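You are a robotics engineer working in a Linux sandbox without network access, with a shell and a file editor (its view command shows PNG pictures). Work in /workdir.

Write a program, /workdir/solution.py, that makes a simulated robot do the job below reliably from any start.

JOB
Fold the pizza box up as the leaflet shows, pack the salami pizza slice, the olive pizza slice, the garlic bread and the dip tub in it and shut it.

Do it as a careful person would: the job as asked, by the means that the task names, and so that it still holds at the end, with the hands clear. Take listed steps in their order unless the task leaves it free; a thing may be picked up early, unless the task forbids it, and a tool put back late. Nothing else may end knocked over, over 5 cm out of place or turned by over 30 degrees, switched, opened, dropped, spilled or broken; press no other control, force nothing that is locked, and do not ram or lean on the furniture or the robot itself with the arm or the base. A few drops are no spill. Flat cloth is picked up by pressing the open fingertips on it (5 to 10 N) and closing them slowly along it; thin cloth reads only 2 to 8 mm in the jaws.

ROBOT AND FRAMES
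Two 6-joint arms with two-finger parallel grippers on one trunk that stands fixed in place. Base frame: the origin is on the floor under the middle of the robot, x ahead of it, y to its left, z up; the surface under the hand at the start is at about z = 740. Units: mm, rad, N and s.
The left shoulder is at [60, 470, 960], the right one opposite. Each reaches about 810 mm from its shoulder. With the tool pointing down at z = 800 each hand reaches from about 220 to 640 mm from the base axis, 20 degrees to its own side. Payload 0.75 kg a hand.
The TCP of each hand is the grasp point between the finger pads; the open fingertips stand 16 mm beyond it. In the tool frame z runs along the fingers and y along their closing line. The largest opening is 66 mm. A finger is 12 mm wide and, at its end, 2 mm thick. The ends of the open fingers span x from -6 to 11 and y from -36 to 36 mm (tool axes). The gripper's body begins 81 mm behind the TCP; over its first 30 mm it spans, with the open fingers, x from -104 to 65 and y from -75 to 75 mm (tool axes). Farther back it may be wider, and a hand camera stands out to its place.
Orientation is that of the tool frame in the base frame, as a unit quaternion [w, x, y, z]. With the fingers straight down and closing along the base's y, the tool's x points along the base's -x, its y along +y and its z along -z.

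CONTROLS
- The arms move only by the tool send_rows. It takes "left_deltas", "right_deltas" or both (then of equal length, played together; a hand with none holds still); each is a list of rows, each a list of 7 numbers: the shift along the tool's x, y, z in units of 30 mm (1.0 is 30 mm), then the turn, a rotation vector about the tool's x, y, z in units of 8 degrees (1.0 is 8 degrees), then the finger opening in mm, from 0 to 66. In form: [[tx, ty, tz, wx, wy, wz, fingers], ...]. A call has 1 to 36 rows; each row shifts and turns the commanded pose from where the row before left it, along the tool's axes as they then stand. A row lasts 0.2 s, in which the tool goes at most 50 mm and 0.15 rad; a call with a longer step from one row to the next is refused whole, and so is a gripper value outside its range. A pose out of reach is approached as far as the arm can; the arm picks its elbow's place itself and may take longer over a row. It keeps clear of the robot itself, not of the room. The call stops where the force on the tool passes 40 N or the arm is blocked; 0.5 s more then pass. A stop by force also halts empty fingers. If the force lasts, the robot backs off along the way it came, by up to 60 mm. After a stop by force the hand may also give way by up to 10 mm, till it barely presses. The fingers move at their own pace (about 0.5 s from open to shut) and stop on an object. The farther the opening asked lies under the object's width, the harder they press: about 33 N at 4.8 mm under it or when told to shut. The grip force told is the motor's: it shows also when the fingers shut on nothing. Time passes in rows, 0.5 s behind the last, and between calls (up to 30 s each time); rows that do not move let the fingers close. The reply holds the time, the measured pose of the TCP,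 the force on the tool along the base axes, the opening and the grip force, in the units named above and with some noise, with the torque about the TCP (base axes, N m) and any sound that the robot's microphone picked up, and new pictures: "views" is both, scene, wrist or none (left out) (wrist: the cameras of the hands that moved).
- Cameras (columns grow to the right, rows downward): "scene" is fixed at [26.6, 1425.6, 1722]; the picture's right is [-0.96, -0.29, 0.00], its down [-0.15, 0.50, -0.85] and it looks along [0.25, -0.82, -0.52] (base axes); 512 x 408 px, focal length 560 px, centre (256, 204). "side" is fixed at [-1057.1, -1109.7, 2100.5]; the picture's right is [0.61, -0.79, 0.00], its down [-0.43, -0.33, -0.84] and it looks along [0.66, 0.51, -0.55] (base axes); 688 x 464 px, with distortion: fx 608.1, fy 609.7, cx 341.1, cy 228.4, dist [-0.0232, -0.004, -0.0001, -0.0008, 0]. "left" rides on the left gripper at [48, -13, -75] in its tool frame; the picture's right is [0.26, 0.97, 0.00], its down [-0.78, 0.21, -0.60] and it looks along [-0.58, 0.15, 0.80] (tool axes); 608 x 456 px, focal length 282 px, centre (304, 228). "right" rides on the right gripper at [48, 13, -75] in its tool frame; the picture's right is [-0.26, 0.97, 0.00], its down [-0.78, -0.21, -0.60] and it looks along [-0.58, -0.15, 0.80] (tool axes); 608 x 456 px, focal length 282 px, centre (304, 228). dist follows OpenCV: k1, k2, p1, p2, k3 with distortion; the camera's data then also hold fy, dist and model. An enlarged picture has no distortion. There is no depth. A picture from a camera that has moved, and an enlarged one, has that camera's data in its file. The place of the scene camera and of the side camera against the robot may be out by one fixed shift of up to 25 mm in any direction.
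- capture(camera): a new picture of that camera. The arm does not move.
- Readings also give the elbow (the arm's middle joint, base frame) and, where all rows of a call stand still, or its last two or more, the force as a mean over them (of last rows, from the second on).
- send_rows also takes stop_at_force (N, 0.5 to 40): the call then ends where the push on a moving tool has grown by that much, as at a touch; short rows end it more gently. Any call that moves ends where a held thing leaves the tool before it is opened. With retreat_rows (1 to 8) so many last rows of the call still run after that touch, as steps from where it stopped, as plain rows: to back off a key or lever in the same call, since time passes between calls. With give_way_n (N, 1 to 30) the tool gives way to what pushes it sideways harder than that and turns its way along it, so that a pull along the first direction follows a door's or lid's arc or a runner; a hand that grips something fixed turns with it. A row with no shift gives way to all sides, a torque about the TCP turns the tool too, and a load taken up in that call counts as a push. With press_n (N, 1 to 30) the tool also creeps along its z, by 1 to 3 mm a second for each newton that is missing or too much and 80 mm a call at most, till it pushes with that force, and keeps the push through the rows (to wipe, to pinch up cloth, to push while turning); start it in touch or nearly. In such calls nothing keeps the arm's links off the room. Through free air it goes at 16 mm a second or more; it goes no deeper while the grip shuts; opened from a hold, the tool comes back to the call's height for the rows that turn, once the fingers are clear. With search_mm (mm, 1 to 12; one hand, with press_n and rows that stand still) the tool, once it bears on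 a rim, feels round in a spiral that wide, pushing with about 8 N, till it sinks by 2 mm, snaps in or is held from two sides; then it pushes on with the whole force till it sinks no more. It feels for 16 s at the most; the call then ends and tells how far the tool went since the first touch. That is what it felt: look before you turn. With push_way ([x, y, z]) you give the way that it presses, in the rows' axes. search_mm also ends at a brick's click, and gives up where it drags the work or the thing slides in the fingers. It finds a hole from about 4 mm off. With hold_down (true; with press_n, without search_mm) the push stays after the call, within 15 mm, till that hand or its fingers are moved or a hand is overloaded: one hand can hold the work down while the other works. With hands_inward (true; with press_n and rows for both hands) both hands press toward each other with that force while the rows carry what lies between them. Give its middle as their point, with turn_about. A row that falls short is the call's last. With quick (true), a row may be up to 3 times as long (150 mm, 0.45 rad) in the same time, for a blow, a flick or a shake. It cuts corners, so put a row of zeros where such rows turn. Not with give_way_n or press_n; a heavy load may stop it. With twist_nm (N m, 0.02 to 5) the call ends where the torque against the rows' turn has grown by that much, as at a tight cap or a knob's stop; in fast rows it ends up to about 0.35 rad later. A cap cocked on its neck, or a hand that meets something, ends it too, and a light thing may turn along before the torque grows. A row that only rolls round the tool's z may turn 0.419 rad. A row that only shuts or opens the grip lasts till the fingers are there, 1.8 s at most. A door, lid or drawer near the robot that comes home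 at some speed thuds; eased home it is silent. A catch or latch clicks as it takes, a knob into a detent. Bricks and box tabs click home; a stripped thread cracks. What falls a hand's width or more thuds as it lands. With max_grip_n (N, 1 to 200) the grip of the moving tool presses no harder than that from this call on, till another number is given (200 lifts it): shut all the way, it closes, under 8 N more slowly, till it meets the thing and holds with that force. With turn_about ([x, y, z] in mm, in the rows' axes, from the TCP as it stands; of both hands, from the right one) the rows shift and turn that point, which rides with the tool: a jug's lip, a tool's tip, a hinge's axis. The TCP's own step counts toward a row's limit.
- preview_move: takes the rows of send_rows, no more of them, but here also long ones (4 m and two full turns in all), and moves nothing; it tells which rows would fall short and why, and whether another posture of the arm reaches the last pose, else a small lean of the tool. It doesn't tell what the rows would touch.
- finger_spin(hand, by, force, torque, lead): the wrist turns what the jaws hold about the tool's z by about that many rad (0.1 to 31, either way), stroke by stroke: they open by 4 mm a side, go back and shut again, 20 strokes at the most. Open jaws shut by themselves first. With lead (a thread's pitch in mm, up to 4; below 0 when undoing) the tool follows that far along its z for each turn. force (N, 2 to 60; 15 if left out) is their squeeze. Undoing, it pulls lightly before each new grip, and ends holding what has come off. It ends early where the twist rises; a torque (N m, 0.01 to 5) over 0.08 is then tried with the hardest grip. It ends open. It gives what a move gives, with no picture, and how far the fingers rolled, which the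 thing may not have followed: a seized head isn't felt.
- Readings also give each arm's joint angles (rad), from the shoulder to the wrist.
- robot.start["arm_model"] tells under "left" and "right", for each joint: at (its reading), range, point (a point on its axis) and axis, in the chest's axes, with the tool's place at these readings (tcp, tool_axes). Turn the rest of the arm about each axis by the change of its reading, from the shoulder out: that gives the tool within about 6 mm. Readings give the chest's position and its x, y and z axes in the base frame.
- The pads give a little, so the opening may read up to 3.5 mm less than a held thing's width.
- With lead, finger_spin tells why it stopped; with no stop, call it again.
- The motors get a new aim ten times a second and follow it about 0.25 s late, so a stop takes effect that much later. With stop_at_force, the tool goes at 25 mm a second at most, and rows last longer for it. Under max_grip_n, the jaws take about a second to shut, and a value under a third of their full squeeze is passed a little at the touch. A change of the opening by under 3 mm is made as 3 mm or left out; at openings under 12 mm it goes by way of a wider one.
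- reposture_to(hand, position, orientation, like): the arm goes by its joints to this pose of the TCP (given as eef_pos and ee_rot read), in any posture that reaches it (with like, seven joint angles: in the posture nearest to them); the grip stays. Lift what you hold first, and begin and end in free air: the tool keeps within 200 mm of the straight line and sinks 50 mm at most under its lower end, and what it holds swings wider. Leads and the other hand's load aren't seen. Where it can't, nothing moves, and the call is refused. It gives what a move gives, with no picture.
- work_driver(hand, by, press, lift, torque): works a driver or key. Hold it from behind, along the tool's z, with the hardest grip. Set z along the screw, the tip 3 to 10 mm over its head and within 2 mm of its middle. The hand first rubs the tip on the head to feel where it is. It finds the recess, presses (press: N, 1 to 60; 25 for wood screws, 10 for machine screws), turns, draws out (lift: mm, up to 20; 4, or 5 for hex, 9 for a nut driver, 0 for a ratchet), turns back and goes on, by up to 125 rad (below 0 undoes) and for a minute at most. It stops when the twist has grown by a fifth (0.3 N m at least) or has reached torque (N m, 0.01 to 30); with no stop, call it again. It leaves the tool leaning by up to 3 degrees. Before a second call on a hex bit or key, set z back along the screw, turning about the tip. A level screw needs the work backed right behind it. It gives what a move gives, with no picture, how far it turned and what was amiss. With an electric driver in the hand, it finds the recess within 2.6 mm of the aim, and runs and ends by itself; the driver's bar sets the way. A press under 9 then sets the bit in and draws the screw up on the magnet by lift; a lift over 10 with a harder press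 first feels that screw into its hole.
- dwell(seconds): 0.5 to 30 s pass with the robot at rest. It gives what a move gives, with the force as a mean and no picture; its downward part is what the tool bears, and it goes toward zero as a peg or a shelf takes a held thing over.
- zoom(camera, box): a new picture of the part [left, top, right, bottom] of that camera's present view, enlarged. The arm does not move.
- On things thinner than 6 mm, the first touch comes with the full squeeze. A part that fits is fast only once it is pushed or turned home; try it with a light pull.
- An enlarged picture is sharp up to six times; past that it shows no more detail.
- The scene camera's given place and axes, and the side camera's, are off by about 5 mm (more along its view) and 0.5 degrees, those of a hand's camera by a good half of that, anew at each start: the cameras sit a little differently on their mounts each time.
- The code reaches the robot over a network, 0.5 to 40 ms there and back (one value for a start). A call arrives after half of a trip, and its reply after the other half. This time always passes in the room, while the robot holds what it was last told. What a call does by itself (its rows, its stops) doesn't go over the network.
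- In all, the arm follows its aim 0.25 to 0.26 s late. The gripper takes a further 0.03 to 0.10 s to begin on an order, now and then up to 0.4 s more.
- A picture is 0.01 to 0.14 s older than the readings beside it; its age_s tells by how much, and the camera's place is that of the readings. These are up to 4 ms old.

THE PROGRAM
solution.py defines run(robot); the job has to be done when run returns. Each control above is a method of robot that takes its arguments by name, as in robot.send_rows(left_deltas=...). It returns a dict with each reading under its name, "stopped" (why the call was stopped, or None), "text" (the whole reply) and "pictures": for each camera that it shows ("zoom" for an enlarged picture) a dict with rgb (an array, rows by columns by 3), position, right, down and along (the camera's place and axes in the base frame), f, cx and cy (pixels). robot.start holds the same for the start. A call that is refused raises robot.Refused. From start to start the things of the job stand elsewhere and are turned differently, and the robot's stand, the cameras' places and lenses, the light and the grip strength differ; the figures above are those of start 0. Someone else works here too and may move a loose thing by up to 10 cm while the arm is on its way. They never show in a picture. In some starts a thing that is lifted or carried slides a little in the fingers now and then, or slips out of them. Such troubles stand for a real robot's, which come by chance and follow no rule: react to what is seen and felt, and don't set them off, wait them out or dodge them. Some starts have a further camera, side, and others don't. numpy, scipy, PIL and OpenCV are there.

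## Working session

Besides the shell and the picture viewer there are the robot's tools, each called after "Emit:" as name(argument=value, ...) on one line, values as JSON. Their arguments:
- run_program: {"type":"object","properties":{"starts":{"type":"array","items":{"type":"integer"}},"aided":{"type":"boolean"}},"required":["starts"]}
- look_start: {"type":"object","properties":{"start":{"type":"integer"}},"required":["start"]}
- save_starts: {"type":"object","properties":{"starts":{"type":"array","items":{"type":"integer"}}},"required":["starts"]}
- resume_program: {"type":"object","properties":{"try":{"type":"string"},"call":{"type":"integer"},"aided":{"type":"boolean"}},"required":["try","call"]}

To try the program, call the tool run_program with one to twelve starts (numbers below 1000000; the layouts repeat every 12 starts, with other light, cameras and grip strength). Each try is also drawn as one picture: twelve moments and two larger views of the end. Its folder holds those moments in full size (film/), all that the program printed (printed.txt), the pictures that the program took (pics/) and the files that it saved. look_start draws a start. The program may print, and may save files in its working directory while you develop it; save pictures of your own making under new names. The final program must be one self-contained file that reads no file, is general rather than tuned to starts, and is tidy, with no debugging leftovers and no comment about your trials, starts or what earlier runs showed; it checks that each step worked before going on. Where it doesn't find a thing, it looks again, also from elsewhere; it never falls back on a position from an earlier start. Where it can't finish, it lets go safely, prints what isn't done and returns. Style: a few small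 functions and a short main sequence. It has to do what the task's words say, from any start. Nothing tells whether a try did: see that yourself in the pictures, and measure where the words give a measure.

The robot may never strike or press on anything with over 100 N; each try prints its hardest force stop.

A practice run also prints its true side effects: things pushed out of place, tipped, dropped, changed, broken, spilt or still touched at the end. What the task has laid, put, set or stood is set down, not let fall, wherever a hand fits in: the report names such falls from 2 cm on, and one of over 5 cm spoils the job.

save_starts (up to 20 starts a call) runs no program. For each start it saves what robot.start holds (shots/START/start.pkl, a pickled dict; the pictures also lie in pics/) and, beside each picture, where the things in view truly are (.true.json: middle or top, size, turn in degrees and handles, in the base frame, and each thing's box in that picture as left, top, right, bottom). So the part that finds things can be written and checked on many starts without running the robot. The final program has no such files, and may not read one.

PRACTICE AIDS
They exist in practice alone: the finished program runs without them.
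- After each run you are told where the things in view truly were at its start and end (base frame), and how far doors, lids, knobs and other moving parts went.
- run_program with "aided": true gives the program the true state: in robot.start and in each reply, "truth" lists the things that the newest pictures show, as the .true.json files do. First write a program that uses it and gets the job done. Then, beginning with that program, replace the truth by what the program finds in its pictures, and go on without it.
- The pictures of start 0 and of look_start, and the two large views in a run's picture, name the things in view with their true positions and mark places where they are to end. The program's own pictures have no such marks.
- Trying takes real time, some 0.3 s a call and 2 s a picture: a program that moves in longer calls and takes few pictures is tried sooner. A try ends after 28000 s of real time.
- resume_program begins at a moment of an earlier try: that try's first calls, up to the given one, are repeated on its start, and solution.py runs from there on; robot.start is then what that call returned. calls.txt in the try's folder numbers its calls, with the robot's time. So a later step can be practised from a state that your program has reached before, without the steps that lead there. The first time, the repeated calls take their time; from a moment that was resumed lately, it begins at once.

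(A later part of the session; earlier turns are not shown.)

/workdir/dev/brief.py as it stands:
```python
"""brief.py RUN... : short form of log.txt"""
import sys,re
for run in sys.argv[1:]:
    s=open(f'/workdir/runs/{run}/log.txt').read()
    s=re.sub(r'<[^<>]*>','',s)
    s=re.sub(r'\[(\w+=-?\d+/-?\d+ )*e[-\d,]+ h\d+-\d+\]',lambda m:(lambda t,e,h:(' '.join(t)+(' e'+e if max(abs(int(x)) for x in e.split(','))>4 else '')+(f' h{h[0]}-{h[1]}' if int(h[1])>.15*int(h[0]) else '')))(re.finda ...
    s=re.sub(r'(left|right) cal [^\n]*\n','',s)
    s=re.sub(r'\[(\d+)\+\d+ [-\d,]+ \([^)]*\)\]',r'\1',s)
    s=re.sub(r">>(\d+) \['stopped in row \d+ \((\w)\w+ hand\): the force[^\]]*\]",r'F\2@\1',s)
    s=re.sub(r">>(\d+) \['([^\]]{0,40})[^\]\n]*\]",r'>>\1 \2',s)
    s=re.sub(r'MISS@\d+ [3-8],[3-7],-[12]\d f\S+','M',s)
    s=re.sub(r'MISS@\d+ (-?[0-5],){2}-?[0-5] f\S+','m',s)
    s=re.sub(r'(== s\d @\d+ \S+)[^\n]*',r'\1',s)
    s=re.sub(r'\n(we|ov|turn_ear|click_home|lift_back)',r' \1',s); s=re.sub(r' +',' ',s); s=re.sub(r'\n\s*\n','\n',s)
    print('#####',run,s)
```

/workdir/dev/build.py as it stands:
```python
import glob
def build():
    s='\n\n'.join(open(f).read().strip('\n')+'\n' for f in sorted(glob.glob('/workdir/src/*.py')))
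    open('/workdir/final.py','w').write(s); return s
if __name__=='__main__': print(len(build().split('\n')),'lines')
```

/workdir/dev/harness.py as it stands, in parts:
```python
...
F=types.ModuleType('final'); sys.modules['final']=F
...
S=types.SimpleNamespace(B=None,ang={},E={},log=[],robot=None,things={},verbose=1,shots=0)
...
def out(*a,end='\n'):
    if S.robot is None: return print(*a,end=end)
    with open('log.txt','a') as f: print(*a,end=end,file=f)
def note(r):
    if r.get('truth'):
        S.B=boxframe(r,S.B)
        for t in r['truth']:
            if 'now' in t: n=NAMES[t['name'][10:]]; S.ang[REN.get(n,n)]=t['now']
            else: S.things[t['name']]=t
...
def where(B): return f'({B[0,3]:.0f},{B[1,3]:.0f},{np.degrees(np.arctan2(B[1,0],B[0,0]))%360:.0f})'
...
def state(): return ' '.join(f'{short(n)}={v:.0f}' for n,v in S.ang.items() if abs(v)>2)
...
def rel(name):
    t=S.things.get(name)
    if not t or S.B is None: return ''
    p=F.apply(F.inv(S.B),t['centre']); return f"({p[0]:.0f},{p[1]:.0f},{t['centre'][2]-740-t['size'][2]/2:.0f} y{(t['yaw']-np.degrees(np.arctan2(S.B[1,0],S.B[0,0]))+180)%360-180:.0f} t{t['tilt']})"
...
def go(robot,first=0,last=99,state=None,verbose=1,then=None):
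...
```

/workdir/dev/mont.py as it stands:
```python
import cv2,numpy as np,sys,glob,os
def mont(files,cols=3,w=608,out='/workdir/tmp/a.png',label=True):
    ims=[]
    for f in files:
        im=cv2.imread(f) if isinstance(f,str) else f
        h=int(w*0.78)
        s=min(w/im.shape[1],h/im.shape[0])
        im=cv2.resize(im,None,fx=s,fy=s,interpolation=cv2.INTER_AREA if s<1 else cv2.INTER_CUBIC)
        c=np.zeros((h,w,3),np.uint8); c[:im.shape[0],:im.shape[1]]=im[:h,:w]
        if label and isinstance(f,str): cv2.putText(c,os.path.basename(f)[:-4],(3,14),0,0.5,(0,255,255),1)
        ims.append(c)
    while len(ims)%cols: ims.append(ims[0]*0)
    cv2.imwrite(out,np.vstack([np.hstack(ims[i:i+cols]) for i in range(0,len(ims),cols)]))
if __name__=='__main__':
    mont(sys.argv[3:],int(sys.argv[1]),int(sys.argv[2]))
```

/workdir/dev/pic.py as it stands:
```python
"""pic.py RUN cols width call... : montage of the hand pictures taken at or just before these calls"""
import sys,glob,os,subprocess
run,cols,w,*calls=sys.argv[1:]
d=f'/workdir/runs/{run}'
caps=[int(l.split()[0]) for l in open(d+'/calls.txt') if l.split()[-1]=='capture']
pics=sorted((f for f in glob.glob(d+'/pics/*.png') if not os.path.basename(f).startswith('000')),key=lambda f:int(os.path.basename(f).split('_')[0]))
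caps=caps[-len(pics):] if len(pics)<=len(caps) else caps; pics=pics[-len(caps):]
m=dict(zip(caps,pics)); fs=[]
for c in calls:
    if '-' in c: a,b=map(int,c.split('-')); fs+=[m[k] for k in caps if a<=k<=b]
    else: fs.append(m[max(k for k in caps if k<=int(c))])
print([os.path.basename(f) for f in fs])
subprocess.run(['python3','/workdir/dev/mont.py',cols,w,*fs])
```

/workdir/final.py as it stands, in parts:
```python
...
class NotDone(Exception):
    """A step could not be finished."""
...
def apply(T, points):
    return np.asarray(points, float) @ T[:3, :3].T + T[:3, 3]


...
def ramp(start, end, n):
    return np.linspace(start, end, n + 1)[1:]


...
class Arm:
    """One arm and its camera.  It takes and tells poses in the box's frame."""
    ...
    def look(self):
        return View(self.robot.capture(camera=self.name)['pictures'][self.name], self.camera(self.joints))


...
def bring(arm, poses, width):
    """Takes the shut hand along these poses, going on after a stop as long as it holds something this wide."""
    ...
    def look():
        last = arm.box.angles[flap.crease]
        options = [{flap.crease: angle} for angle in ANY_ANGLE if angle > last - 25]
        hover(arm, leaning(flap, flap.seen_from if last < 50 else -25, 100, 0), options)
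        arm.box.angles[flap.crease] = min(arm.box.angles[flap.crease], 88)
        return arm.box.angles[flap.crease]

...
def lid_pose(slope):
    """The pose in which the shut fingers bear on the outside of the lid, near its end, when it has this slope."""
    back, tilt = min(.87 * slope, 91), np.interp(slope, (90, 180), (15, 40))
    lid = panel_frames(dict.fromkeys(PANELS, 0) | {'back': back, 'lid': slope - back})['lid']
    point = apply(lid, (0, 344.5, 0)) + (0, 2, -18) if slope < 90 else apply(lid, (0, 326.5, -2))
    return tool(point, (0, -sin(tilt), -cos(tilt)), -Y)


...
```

View /workdir/tmp/a.png

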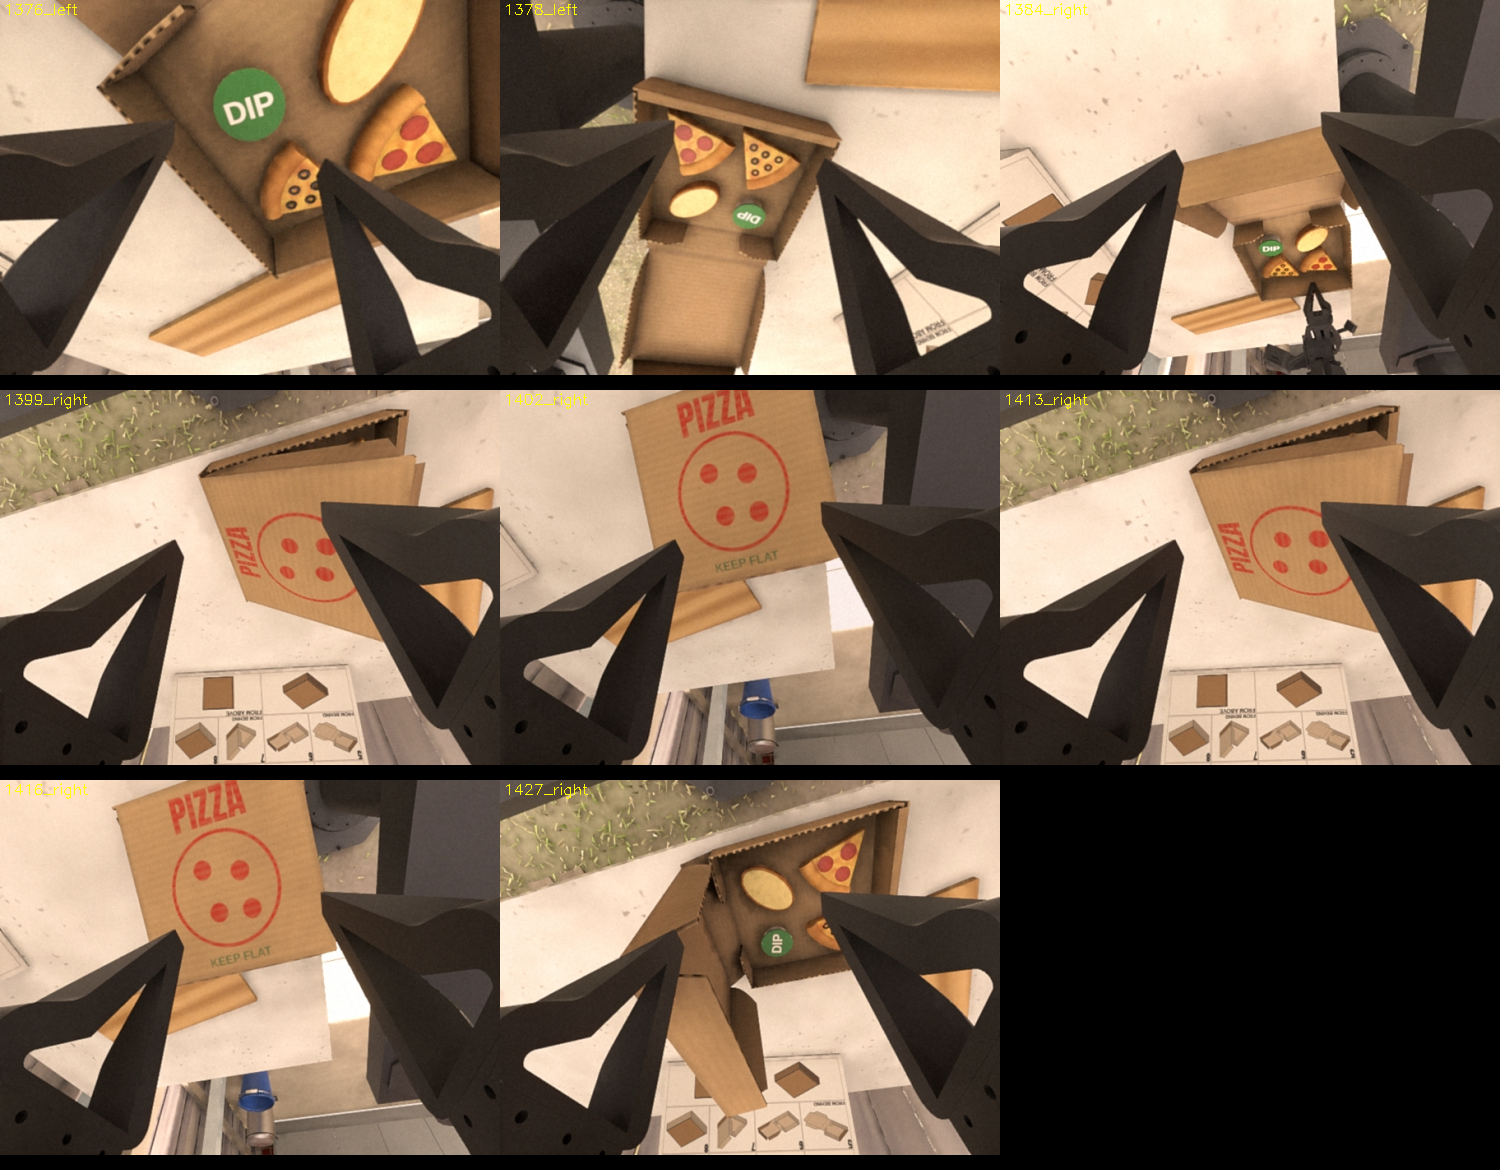

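View /workdir/runs/086_start23/film.png

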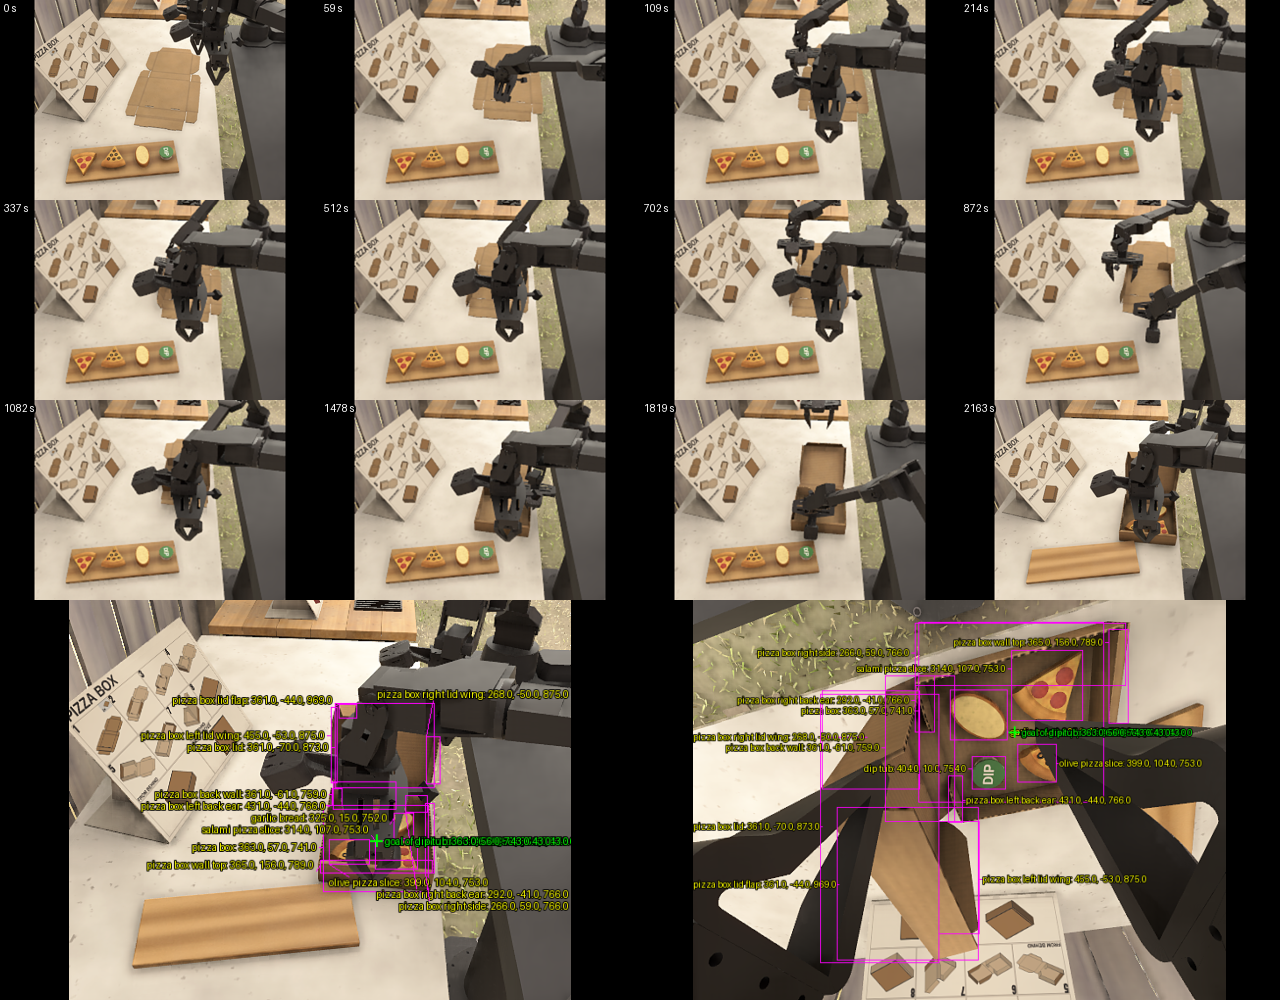

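```bash
cd /workdir; for r in 085_start{1,2,3,4,5,6} 086_start{7,8,9,10,11,12,20,21,23}; do echo "$r: $(grep -A3 '== s6' runs/$r/log.txt | tr '\n' ' ' | cut -c1-520)"; done
```

```text
085_start1: == s6 @1218 (355,23,179) nfe=90 fro=90 wt=82 iw=97 ns=89 ffe=90 nbe=86 fs=89 bac=31 nw=85 fbe=86 fw=84 lf=99 [e-2,-1,0 h222-1] [e1,-3,0 h155-0] bring True g0 31+31 (356,21,179) bring True g0 90+90 (355,31,179) [bac=92/90 lid=90/92 e-0,4,-0 h159-5]  == s7 @1242 (356,32,178) nfe=90 fro=90 wt=82 iw=97 ns=89 ffe=90 nbe=90 fs=89 bac=90 nw=88 lid=92 fbe=90 fw=88 lf=98 
085_start2: == s6 @1213 (352,32,181) ns=89 nfe=90 nbe=87 fro=90 wt=81 iw=98 bac=30 fs=89 ffe=90 nw=86 fbe=85 fw=84 lf=100 [e-0,-0,-0 h260-1] [e-1,-2,-1 h161-0] bring True g0 30+30 (351,32,180) bring True g0 90+90 (350,42,180) [bac=92/90 lid=87/92 e-0,0,-1 h167-3]  == s7 @1237 (351,43,180) ns=89 nfe=90 nbe=90 fro=90 wt=81 iw=98 bac=90 fs=89 ffe=90 nw=88 lid=92 fbe=90 fw=88 lf=100 
085_start3: == s6 @1264 (341,24,180) fro=90 wt=80 nfe=90 iw=99 ns=89 ffe=90 fs=89 bac=31 nbe=85 nw=85 fbe=86 fw=84 lf=100 [e0,-2,-1 h216-5] MISS@1270 -3,-3,-1 f9,-10,-6 [e-0,-2,-1 h156-0] bring True g0 31+30 (339,26,179) bring True g0 90+90 (338,37,178) [bac=92/90 lid=94/92 e-1,2,-0 h157-1]  == s7 @1289 (338,37,178) fro=90 wt=80 nfe=90 iw=99 ns=89 ffe=90 fs=89 bac=90 nbe=90 nw=88 lid=92 fbe=90 fw=88 lf=100 
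085_start4: == s6 @1213 (342,32,180) ns=89 nfe=90 nbe=84 fro=90 wt=81 iw=98 bac=30 fs=89 nw=87 fbe=85 ffe=90 fw=84 lf=100 [e0,-0,-0 h216-1] MISS@1219 -1,-3,-1 f-1,2,-1 [e2,-3,-1 h144-0] bring True g0 30+30 (343,31,180) bring True g0 90+90 (342,43,179) [bac=92/90 lid=90/92 e-1,1,-0 h132-1]  == s7 @1238 (342,43,179) ns=89 nfe=90 nbe=90 fro=90 wt=81 iw=98 bac=90 fs=89 nw=88 lid=92 fbe=90 ffe=90 fw=88 lf=100 
085_start5: == s6 @1360 (354,21,180) ns=89 nfe=90 nbe=86 fro=90 wt=80 iw=99 bac=31 fs=89 nw=86 fbe=85 fw=84 ffe=90 lf=101 [e1,-0,-0 h224-3] [e3,-3,-1 h142-0] bring True g0 31+30 (354,20,180) bring True g0 90+90 (354,24,180) [bac=91/90 lid=90/92 e-0,-1,-1 h161-2]  == s7 @1383 (355,23,180) ns=89 nfe=90 nbe=90 fro=90 wt=81 iw=98 bac=90 fs=89 nw=88 lid=92 fbe=90 fw=88 ffe=90 lf=101 
085_start6: == s6 @1340 (340,29,180) iw=97 wt=82 nfe=90 fro=90 ffe=90 ns=89 fs=89 nbe=86 bac=30 fbe=85 lf=99 fw=84 nw=86 [e1,-1,-1 h205-0] [e-1,-3,-1 h155-0] bring True g0 30+30 (340,27,180) bring True g0 90+90 (338,36,180) [bac=92/90 lid=90/92 e0,1,-0 h145-0]  == s7 @1363 (339,35,180) iw=97 wt=82 nfe=90 fro=90 ffe=90 ns=89 fs=89 nbe=90 bac=90 fbe=90 lid=92 lf=98 fw=88 nw=88 
086_start7: == s6 @1452 (345,29,180) ns=89 bac=31 fs=89 fro=90 wt=80 nbe=86 fbe=85 nfe=90 ffe=90 iw=99 nw=86 fw=84 lf=101 [e0,-1,-1 h222-0] [e1,-3,-1 h152-0] bring True g0 31+30 (345,28,180) bring True g0 90+90 (342,39,179) [bac=92/90 lid=87/92 e1,1,-1 h171-1]  == s7 @1475 (342,38,179) ns=89 bac=90 fs=89 fro=90 wt=80 nbe=90 fbe=90 nfe=90 ffe=90 iw=99 lid=92 nw=88 fw=88 lf=100 
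086_start8: == s6 @1260 (347,32,180) ns=89 nfe=90 fro=90 wt=81 nbe=85 iw=98 bac=30 fs=89 ffe=90 fbe=85 nw=85 lf=101 fw=84 [e-1,-1,-1 h241-0] [e-1,-2,-1 h155-0] bring True g0 30+30 (348,31,180) bring True g0 90+90 (346,43,180) [bac=92/90 lid=90/92 e-1,1,-1 h157-2]  == s7 @1283 (346,42,180) ns=89 nfe=90 fro=90 wt=81 nbe=90 iw=98 bac=90 fs=89 ffe=90 fbe=90 nw=88 lid=92 lf=100 fw=88 
086_start9: == s6 @1465 (349,26,180) ns=89 nfe=90 fro=90 wt=81 iw=98 nbe=85 bac=31 fs=89 ffe=90 fbe=84 fw=85 lf=100 nw=86 [e1,-1,-1 h226-1] [e0,-3,-1 h158-0] bring True g0 31+30 (349,25,180) bring True g0 31+90 (350,36,180) [bac=92/90 lid=87/92 e-1,1,-1 h170-3]  == s7 @1488 (351,36,180) ns=89 nfe=90 fro=90 wt=81 iw=98 nbe=90 bac=90 fs=89 ffe=90 fbe=90 lid=92 fw=88 lf=100 nw=88 
086_start10: == s6 @1192 (328,34,181) fro=90 ns=89 fs=89 wt=82 bac=31 nfe=90 iw=97 ffe=90 nbe=86 fbe=85 nw=86 lf=101 fw=85 [e1,-0,-0 h221-3] [e1,-3,-1 h160-0] bring True g0 31+30 (330,32,181) bring True g0 90+90 (328,40,181) [bac=91/90 lid=90/92 e0,1,-0 h160-3]  == s7 @1216 (329,39,181) fro=90 ns=89 fs=89 wt=82 bac=90 nfe=90 iw=97 ffe=90 nbe=90 fbe=90 nw=88 lid=92 lf=97 fw=88 
086_start11: == s6 @1471 (354,23,179) ns=89 nfe=90 nbe=85 fro=90 wt=81 iw=98 bac=31 nw=85 fs=89 fbe=85 ffe=90 fw=86 lf=100 [e-0,-1,-1 h199-0] [e0,-2,-2 h157-0] bring True g0 31+29 (352,25,179) bring True g0 90+90 (352,32,179) [bac=91/90 lid=92/92 e0,1,-0 h186-3]  == s7 @1495 (352,32,179) ns=89 nfe=90 nbe=90 fro=90 wt=81 iw=98 bac=90 nw=88 fs=89 lid=92 fbe=90 ffe=90 fw=88 lf=100 
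086_start12: == s6 @1160 (327,37,182) ns=89 fro=90 nfe=90 wt=81 iw=98 fs=89 bac=31 nbe=86 ffe=90 nw=86 fbe=84 lf=100 fw=85 [e-1,-0,-1 h208-29] [e1,-3,-1 h148-0] bring True g0 31+29 (327,37,182) bring True g0 90+89 (324,46,182) [bac=92/90 lid=93/92 e0,0,-0 h153-1]  == s7 @1184 (325,46,182) ns=89 fro=90 nfe=90 wt=81 iw=98 fs=89 bac=90 nbe=90 ffe=90 nw=88 fbe=90 lid=92 lf=100 fw=88 
086_start20: == s6 @1543 (348,28,180) ns=89 nfe=90 nbe=86 fro=90 wt=81 bac=31 iw=98 fs=89 ffe=90 nw=86 lf=100 fbe=85 fw=84 [e-1,-0,-1 h213-0] [e1,-3,-1 h155-0] bring True g0 31+30 (348,25,180) bring True g0 90+90 (348,34,179) [bac=92/90 lid=90/92 e-1,2,-0 h164-3]  == s7 @1566 (348,34,179) ns=89 nfe=90 nbe=90 fro=90 wt=81 bac=90 iw=98 fs=89 ffe=90 nw=88 lid=92 lf=100 fbe=90 fw=88 
086_start21: == s6 @1580 (344,24,180) nfe=90 ns=89 fro=90 wt=81 iw=98 nbe=86 ffe=90 bac=30 fs=89 fbe=85 fw=86 lf=100 nw=85 [e-2,-1,-0 h229-21] MISS@1586 2,-3,-2 f2,-1,-9 [e2,-2,-1 h160-0] bring True g0 30+32 (350,20,180) bring True g0 90+89 (351,31,179) [bac=91/90 lid=90/92 e-1,3,-0 h161-3]  == s7 @1606 (352,32,179) nfe=90 ns=89 fro=90 wt=81 iw=98 nbe=90 ffe=90 bac=90 fs=89 fbe=90 lid=92 fw=88 lf=100 nw=88 
086_start23: == s6 @1306 (356,24,180) ns=89 nfe=90 fro=90 wt=81 nbe=86 iw=98 bac=31 fs=89 ffe=90 fbe=85 nw=86 fw=84 lf=101 [e-0,-1,-1 h210-1] [e1,-1,-1 h153-0] bring True g0 31+32 (357,23,180) bring True g0 90+77 (363,48,179) [bac=83/82 lid=61/62 e-0,2,-0 h134-0] [e1,-0,-0 h48-1] bring True g0 82+78 (362,51,179) [bac=85/83 lid=62/65 e0,1,-0 h135-0] [e1,0,-0 h50-2] bring True g0 83+78 (363,57,179)  >>1350 ['stopped in row 3 (right hand): the force on the tool passed its limit '] [bac=66/47 lid=28/47 e-1,14,-0 h175-38]  NOT DONE:
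```

```bash
cd /workdir; python3 dev/brief.py 086_start18 | tail -n 22 | cut -c1-900; python3 dev/pic.py 086_start18 4 400 1168-1260
```

```text
sal@1467 l-132 p18 r0 to(-54,47 y-150) False g15/0 78 78 65 
sal@1484 l-132 p18 r0 to(-54,47 y-150) False g15/0 78 77 65 
sal@1503 l-132 p18 r0 to(-54,47 y-150) False g16/0 78 77 78 
sal@1524 l-132 p24 r0 to(-54,47 y-150) False g29/0 76 64 78 
sal@1542 l-132 p18 r0 to(-54,47 y-150) False g17/1 76 63 64 
sal@1559 l48 p-18 r0 to(-54,47 y-150) False g14/0 66 68 60 
sal@1578 l-132 p0 r0 to(-45,28 y-60) False g15/0 68 68 60 68 60 
sal@1600 l-132 p0 r0 to(-45,28 y-60) False g15/0 68 67 62 
sal@1619 l-132 p6 r0 to(-45,28 y-60) False g14/0 67 77 64 
sal@1639 l48 p-12 r0 to(-54,47 y-150) False g14/0 66 68 60 
sal@1657 l-132 p0 r0 to(-45,28 y-60) False g15/0 68 67 60 68 67 61 
sal@1682 l-132 p0 r0 to(-45,28 y-60) False g12/0 68 65 64 
sal@1701 l48 p-18 r0 to(-54,47 y-150) False g14/0 77 67 64 
sal@1718 l48 p-18 r0 to(-54,47 y-150) False g15/0 65 67 60 
sal@1737 l-132 p0 r0 to(-45,28 y-60) False g15/0 68 67 65 
sal@1754 l-132 p6 r-4 to(-45,28 y-60) False g16/0 67 77 64 
sal@1771 l48 p-18 r0 to(-54,47 y-150) False g14/0 66 68 60 68 74 
sal@1795 l-48 p6 r0 to(-45,56 y-120) False g14/0 65 68 64 
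sal@1814 l-132 p0 r0 to(-54,47 y-150) False g12/0 66 
NOT DONE: this could not be laid in the box: salami pizza slice, olive pizza slice
== fail @1819 (302,38,201) iw=97 nfe=90 wt=82 fro=90 ffe=90 ns=90 fs=91 nbe=85 bac=29 fbe=87 lf=101 fw=84 nw=85

['1237_left.png', '1239_left.png', '1241_left.png', '1243_left.png', '1261_left.png', '1264_left.png', '1266_left.png', '1268_left.png', '1281_left.png', '1283_left.png', '1286_left.png', '1303_left.png', '1305_left.png', '1307_left.png', '1325_left.png', '1327_left.png']
```

View /workdir/tmp/a.png

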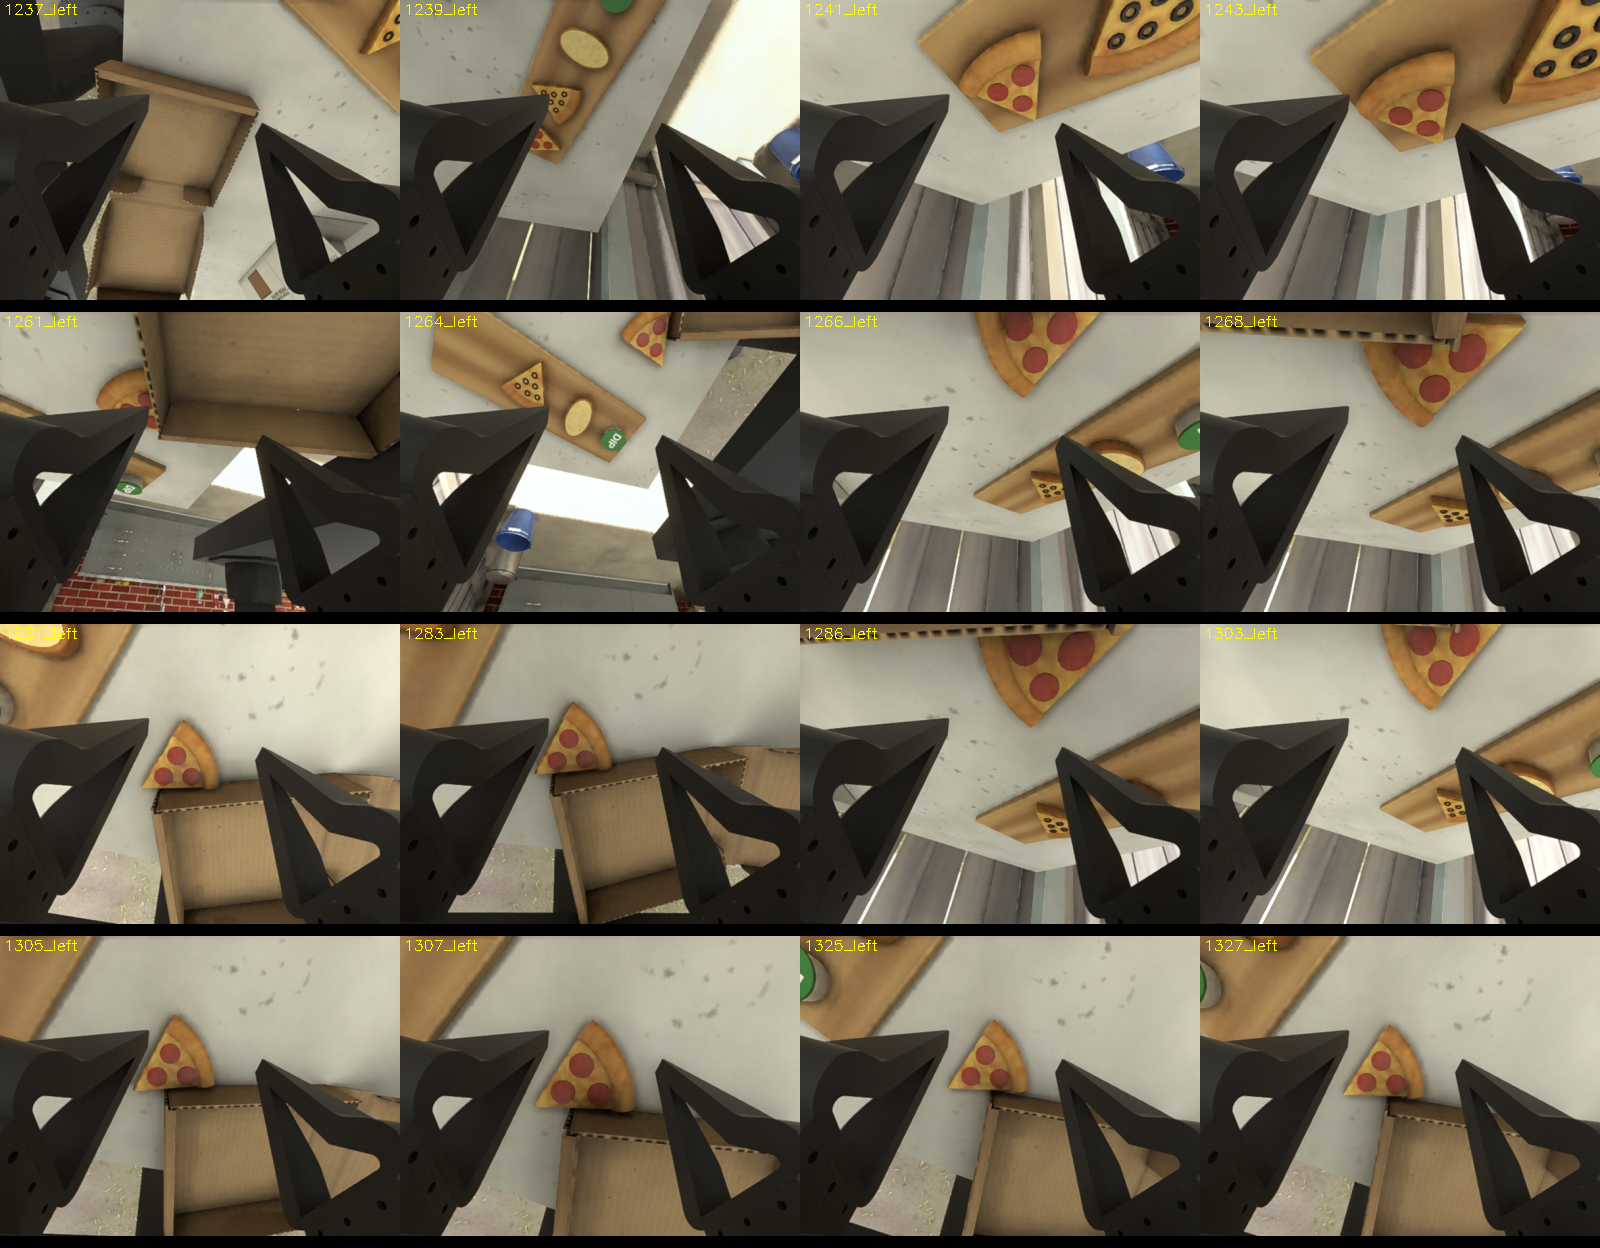

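```bash
cd /workdir; grep -A14 '== s5' runs/086_start18/log.txt | cut -c1-900; sed -n '1168,1200p' runs/086_start18/calls.txt
```

```text
== s5 @1168 (335,32,180) iw=98 nfe=90 wt=81 fro=90 ffe=90 ns=90 fs=89 nbe=86 bac=31 fbe=85 lf=101 fw=84 nw=86
[e0,-2,-1 h191-0] [86+12 -312,-216 (-308,-219,12 y-14 t0)] [87+12 -312,-216 (-308,-219,12 y-14 t0)] 
sal@1188 l-48 p-18 r0 to(45,-52 y60) True g60/1  >>1189 ['stopped in row 26 (left hand): the held thing left the tool; the comma'] bring False g43 (-120,-105,0 y29 t0) [47+0 none (-120,-105,0 y29 t0)] [85+2 -49,-123 (-120,-105,0 y29 t0)] [80+2 -49,-123 (-120,-105,0 y29 t0)] MISS@1209 -4,1,3 f9,-5,12 
sal@1209 l48 p18 r0 to(50,-48 y45) False g66/0 [74+12 -52,-125 (-121,-83,0 y24 t0)] [76+12 -51,-125 (-121,-83,0 y24 t0)] [87+2 -50,-124 (-121,-83,0 y24 t0)] MISS@1226 -6,-3,3 f16,2,7 bring False g45 (-118,-78,0 y28 t0) 
sal@1229 l-134 p-18 r-8 to(26,-43 y-30) False g45/0 [86+2 -48,-118 (-119,-99,0 y33 t0)] [86+2 -47,-118 (-119,-99,0 y33 t0)] [86+2 -47,-118 (-119,-99,0 y33 t0)] MISS@1249 -12,-7,5 f36,-5,11  >>1250 ['stopped in row 2 (left hand): the force on the tool passed its limit a'] bring False g42 (-118,-98,0 y33 t0) 
sal@1252 l50 p24 r-4 to(50,-48 y45) False g42/0 [84+2 -48,-118 (-118,-116,0 y38 t0)] [85+2 -48,-118 (-118,-116,0 y38 t0)] [86+2 -48,-118 (-118,-116,0 y38 t0)] MISS@1269 -9,-3,5 f23,-4,14  >>1275 ['stopped in row 1 (left hand): the force on the tool passed its limit a'] MISS@1276 -6,5,12 f-1,5,17 
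sal@1276 l50 p24 r-4 to(50,-48 y45) False g34/0 [84+2 -46,-119 (-117,-123,0 y38 t0)] [85+2 -46,-119 (-117,-123,0 y38 t0)] [87+2 -46,-119 (-117,-123,0 y38 t0)] MISS@1294 -7,-4,3 f10,12,10 MISS@1301 -3,6,12 f1,10,36 
sal@1301 l48 p18 r0 to(50,-48 y45) False g27/0 [77+2 -51,-137 (-125,-139,-3 y35 t0)] NOPLAN sal [85+12 -215,-230 (-306,-192,12 y148 t0)] [84+12 -215,-230 (-306,-192,12 y148 t0)] 
oli@1325 l48 p0 r0 to(50,-48 y45) True g58/3  >>1327 ['stopped in row 2 (left hand): the held thing left the tool; the comman'] MISS@1331 -2,3,5 f-3,10,19 [64+2 73,-62 (20,-73,-4 y62 t5)] NOPLAN oli [92+12 -129,-264 (-240,-198,12 y-120 t0)] [92+12 -129,-264 (-240,-198,12 y-120 t0)] 
gar@1352 l-90 p0 r0 to(40,-38 y-135) True g45/4 MISS@1359 -2,2,4 f-0,5,14 [85+2 37,-40 (-9,-35,10 y-156 t16)]  NOFIT@1367 [e-3,-1,-1 h270-44] [e0,-2,-1 h185-4] [78+12 -183,-232 (-181,-233,12 y-128 t0)] [79+12 -183,-232 (-181,-233,12 y-128 t0)] 
dip@1385 l0 p0 r0 to(40,42 y-45) True g43/4 [75+2 40,41 (42,43,3 y-41 t0)] [e0,-2,-1 h191-6] [80+2 -125,-92 (-122,-93,-3 y27 t0)] [68+12 -126,-88 (-122,-93,-3 y27 t0)] [78+2 -125,-90 (-122,-93,-3 y27 t0)] 
sal@1412 l-132 p18 r0 to(-54,47 y-150) False g12/0 [78+2 -126,-97 (-122,-101,-3 y29 t0)] [78+2 -125,-98 (-122,-101,-3 y29 t0)] [73+2 -130,-99 (-122,-101,-3 y29 t0)] 
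sal@1431 l-132 p6 r0 to(-45,28 y-60) False g24/0 [79+2 -121,-105 (-117,-108,-3 y28 t0)] [78+2 -122,-105 (-117,-108,-3 y28 t0)] [65+12 -123,-103 (-117,-108,-3 y28 t0)] 
sal@1450 l-132 p18 r0 to(-54,47 y-150) False g17/0 [78+2 -121,-105 (-117,-109,-3 y28 t0)] [78+2 -122,-105 (-117,-109,-3 y28 t0)] [64+12 -123,-103 (-117,-108,-3 y28 t0)] 
sal@1467 l-132 p18 r0 to(-54,47 y-150) False g15/0 [78+2 -121,-105 (-117,-109,-3 y28 t0)] [78+2 -122,-105 (-117,-109,-3 y28 t0)] [65+12 -123,-103 (-117,-108,-3 y28 t0)] 
1168 1883.8 s send_rows
1169 1888.8 s send_rows
1170 1888.8 s capture
1171 1894.5 s send_rows
1172 1894.5 s capture
1173 1901.8 s send_rows
1174 1901.8 s capture
1175 1905.2 s send_rows
1176 1905.2 s capture
1177 1908.5 s send_rows
1178 1909.2 s send_rows
1179 1910.6 s send_rows
1180 1911.3 s send_rows
1181 1912.1 s send_rows
1182 1912.8 s send_rows
1183 1914.6 s send_rows
1184 1915.3 s send_rows
1185 1916.8 s send_rows
1186 1919.3 s dwell
1187 1921.2 s send_rows
1188 1922.7 s dwell
1189 1929.1 s send_rows
1190 1930.3 s send_rows
1191 1931.0 s send_rows
1192 1932.0 s send_rows
1193 1932.7 s send_rows
1194 1932.8 s capture
1195 1934.4 s send_rows
1196 1936.4 s send_rows
1197 1936.4 s capture
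1198 1943.1 s send_rows
1199 1943.2 s capture
1200 1945.4 s send_rows
```

```bash
cd /workdir
cat > solution.py <<'E'
import sys; sys.path.insert(0,'/workdir/dev')
from harness import *
import cv2
def snap(tag,cam='scene',box=(150,100,450,340)):
    r=S.robot._r.zoom(camera=cam,box=list(box)); cv2.imwrite(f'z_{tag}.png',r['pictures']['zoom']['rgb'][...,::-1]); note(r)
def run(robot):
    if robot.start['t']>2000:
        f0=F.Arm.follow
        def f(arm,path,**k):
            ok=f0(arm,path,**k); 
            if S.robot.n>1315:
                snap(S.robot.n); out(f'\n{S.robot.n}',arm.name,F.apply(arm.at,F.TIP),where(S.B),state(),end=' ')
            return ok
        F.Arm.follow=f
        def push(arm,a,b):
            if a<110: return F.bring(arm,[F.lid_pose(s) for s in F.ramp(a,b,int((b-a)/3)+1)],0)
            for s in (140,155,162,168,174,181):
                F.bring(arm,[F.lid_pose(x) for x in F.ramp(a,s,int((s-a)/3)+1)],0); a=s
            raise F.NotDone('stop')
        F.push_lid=push
        go(robot,7,7,'086_start23/s6.pkl',verbose=2)
    else:
        b0=F.bring
        def b(arm,poses,w):
            if len(poses)<6: return b0(arm,poses,w)
            for k in range(0,len(poses),4):
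                ok=b0(arm,poses[k:k+4],w); arm.look(); snap(S.robot.n,box=(60,150,460,400))
                out(f'\n{S.robot.n}',F.apply(arm.at,F.TIP),F.apply(arm.aim,F.TIP),rel(S.food),where(S.B),arm.opening,end=' ')
                if not ok: break
            raise F.NotDone('stop')
        F.bring=b
        go(robot,6,6,'086_start18/s5.pkl',verbose=2)
E
```

```text
(no output)
```

Emit:
resume_program(try="086_start23", call=1306, aided=true)

```text
start 23: the program ran to its end; ended at 2067 s after 29 calls; force stops 3, the hardest at 40 N; side effects: pizza box lid is still touched; picture: runs/087_start23/film.png
truly, at the start (base frame, mm): pizza box middle [463.0, -104.0, 741.0], turned 176.0 degrees; salami pizza slice middle [687.0, 292.0, 762.0], turned -165.0 degrees; pizza box inside top [463.0, -106.0, 743.0], turned 176.0 degrees; olive pizza slice middle [599.0, 254.0, 762.0], turned 10.0 degrees; garlic bread middle [508.0, 243.0, 761.0], turned 108.0 degrees; dip tub middle [431.0, 227.0, 763.0], turned 102.0 degrees; pizza box right side middle [342.0, -97.0, 741.0], turned to 0.0 degrees (shut 90.0, open 0.0); pizza box right front ear middle [350.0, 30.0, 741.0], turned to -0.0 degrees (shut 90.0, open 0.0); pizza box front wall middle [470.0, 21.0, 741.0], turned to -0.0 degrees (shut 90.0, open 0.0); pizza box wall top middle [472.0, 49.0, 741.0], turned to 0.0 degrees (shut 90.0, open 0.0); pizza box right back ear middle [335.0, -222.0, 741.0], turned to 0.0 degrees (shut 90.0, open 0.0); pizza box inner wall middle [474.0, 75.0, 741.0], turned to 0.0 degrees (shut 90.0, open 0.0); pizza box back wall middle [455.0, -230.0, 741.0], turned to -0.0 degrees (shut 90.0, open 0.0); pizza box left side middle [583.0, -112.0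, 741.0], turned to 0.0 degrees (shut 90.0, open 0.0); pizza box left front ear middle [591.0, 16.0, 741.0], turned to -0.0 degrees (shut 90.0, open 0.0); pizza box left back ear middle [575.0, -237.0, 741.0], turned to 0.0 degrees (shut 90.0, open 0.0)
truly, at the end (base frame, mm): pizza box middle [355.0, 36.0, 741.0], turned 180.0 degrees; salami pizza slice middle [306.0, 86.0, 753.0], turned -135.0 degrees; pizza box inside top [355.0, 35.0, 743.0], turned 180.0 degrees; olive pizza slice middle [389.0, 84.0, 753.0], turned -135.0 degrees; garlic bread middle [318.0, -4.0, 752.0], turned -137.0 degrees; dip tub middle [396.0, -8.0, 754.0], turned 166.0 degrees; pizza box wall top middle [356.0, 135.0, 790.0], turned to 80.6 degrees (shut 90.0, open 0.0); pizza box lid flap middle [356.0, 125.0, 767.0], turned to 97.5 degrees (shut 90.0, open 0.0); pizza box inner wall middle [356.0, 131.0, 767.0], turned to 98.4 degrees (shut 90.0, open 0.0); pizza box lid middle [355.0, 32.0, 788.0], turned to 90.3 degrees (shut 90.0, open 0.0); pizza box front wall middle [356.0, 138.0, 766.0], turned to 89.5 degrees (shut 90.0, open 0.0); pizza box left front ear middle [424.0, 134.0, 766.0], turned to 89.6 degrees (shut 90.0, open 0.0); pizza box right front ear middle [288.0, 135.0, 766.0], turned to 89.6 degrees (shut 90.0, open 0.0); pizza box left lid wing middle [448.0, 34.0, 769.0], turned to 87.7 degrees (shut 90.0, open 0.0); pizza box left side middle [452.0, 36.0, 766.0], turned to 89.1 degrees (shut 90.0, open 0.0); pizza box right lid wing middle [262.0, 36.0, 769.0], turned to 87.7 degrees (shut 90.0, open 0.0)
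truly, parts that move: pizza box right side turns from 90 (shut) to 0 (open) degrees: 0 at the start, -0.1 to 145.6 on the way, 88.8 at the end; pizza box right front ear turns from 90 (shut) to 0 (open) degrees: -0 at the start, -21.4 to 148.5 on the way, 89.6 at the end; pizza box front wall turns from 90 (shut) to 0 (open) degrees: -0 at the start, -5.5 to 90.6 on the way, 89.5 at the end; pizza box wall top turns from 90 (shut) to 0 (open) degrees: 0 at the start, -0.2 to 98.4 on the way, 80.6 at the end; pizza box right back ear turns from 90 (shut) to 0 (open) degrees: 0 at the start, -21.7 to 149.7 on the way, 86 at the end; pizza box inner wall turns from 90 (shut) to 0 (open) degrees: 0 at the start, -1.4 to 106.9 on the way, 98.4 at the end; pizza box back wall turns from 90 (shut) to 0 (open) degrees: -0 at the start, -2.6 to 90.5 on the way, 90.5 at the end; pizza box left side turns from 90 (shut) to 0 (open) degrees: 0 at the start, 0 to 144.6 on the way, 89.1 at the end
NOT DONE 1325 stop
119s
```

Emit:
resume_program(try="086_start18", call=1168, aided=true)

```text
start 18: the program ran to its end; ended at 1934 s after 44 calls; force stops 5, the hardest at 43 N; side effects: salami pizza is still touched; picture: runs/088_start18/film.png
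truly, at the start (base frame, mm): pizza box middle [447.0, -327.0, 741.0], turned -173.0 degrees; salami pizza slice middle [643.0, 251.0, 762.0], turned 166.0 degrees; pizza box inside top [448.0, -328.0, 743.0], turned -173.0 degrees; olive pizza slice middle [548.0, 261.0, 762.0], turned -19.0 degrees; garlic bread middle [463.0, 297.0, 761.0], turned 79.0 degrees; dip tub middle [388.0, 320.0, 763.0], turned 73.0 degrees; pizza board middle [523.0, 278.0, 746.0], turned 73.0 degrees; pizza box inner wall middle [424.0, -148.0, 741.0], turned to 0.0 degrees (shut 90.0, open 0.0); pizza box right front ear middle [311.0, -216.0, 741.0], turned to -0.0 degrees (shut 90.0, open 0.0); pizza box wall top middle [428.0, -175.0, 741.0], turned to -0.0 degrees (shut 90.0, open 0.0); pizza box front wall middle [431.0, -202.0, 741.0], turned to -0.0 degrees (shut 90.0, open 0.0); pizza box left front ear middle [550.0, -185.0, 741.0], turned to -0.0 degrees (shut 90.0, open 0.0); pizza box right side middle [328.0, -342.0, 741.0], turned to 0.0 degrees (shut 90.0, open 0.0); pizza box left side middle [567.0, -311.0, 741.0], turned to 0.0 degrees (shut 90.0, open 0.0)
truly, at the end (base frame, mm): pizza box middle [335.0, 32.0, 741.0], turned -180.0 degrees; salami pizza slice middle [290.0, 85.0, 816.0], turned -124.0 degrees; pizza box inside top [335.0, 30.0, 743.0], turned -180.0 degrees; olive pizza slice middle [548.0, 261.0, 762.0], turned -19.0 degrees; garlic bread middle [463.0, 297.0, 761.0], turned 79.0 degrees; dip tub middle [388.0, 320.0, 763.0], turned 73.0 degrees; pizza box wall top middle [335.0, 130.0, 790.0], turned to 80.7 degrees (shut 90.0, open 0.0); pizza box inner wall middle [335.0, 127.0, 767.0], turned to 98.3 degrees (shut 90.0, open 0.0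); pizza box front wall middle [335.0, 134.0, 766.0], turned to 89.5 degrees (shut 90.0, open 0.0); pizza box right front ear middle [268.0, 130.0, 766.0], turned to 89.6 degrees (shut 90.0, open 0.0); pizza box right side middle [239.0, 31.0, 766.0], turned to 89.7 degrees (shut 90.0, open 0.0); pizza box left front ear middle [403.0, 131.0, 766.0], turned to 89.6 degrees (shut 90.0, open 0.0); pizza box left side middle [432.0, 32.0, 766.0], turned to 88.7 degrees (shut 90.0, open 0.0); pizza box right back ear middle [266.0, -69.0, 766.0], turned to 85.7 degrees (shut 90.0, open 0.0); pizza box back wall middle [336.0, -90.0, 754.0], turned to 31.2 degrees (shut 90.0, open 0.0); pizza box left back ear middle [406.0, -68.0, 766.0], turned to 85.0 degrees (shut 90.0, open 0.0)
truly, parts that move: pizza box inner wall turns from 90 (shut) to 0 (open) degrees: 0 at the start, -1.4 to 109.7 on the way, 98.3 at the end; pizza box right front ear turns from 90 (shut) to 0 (open) degrees: -0 at the start, -22.7 to 149.2 on the way, 89.6 at the end; pizza box wall top turns from 90 (shut) to 0 (open) degrees: -0 at the start, -0.2 to 98.1 on the way, 80.7 at the end; pizza box front wall turns from 90 (shut) to 0 (open) degrees: -0 at the start, -2.4 to 90.6 on the way, 89.5 at the end; pizza box left front ear turns from 90 (shut) to 0 (open) degrees: -0 at the start, -20.7 to 146.5 on the way, 89.6 at the end; pizza box right side turns from 90 (shut) to 0 (open) degrees: 0 at the start, -0.1 to 145.9 on the way, 89.7 at the end; pizza box left side turns from 90 (shut) to 0 (open) degrees: 0 at the start, 0 to 145.2 on the way, 88.7 at the end; pizza box right back ear turns from 90 (shut) to 0 (open) degrees: 0 at the start, -23.1 to 148.5 on the way, 85.7 at the end
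NOT DONE 1205 stop
108s
```

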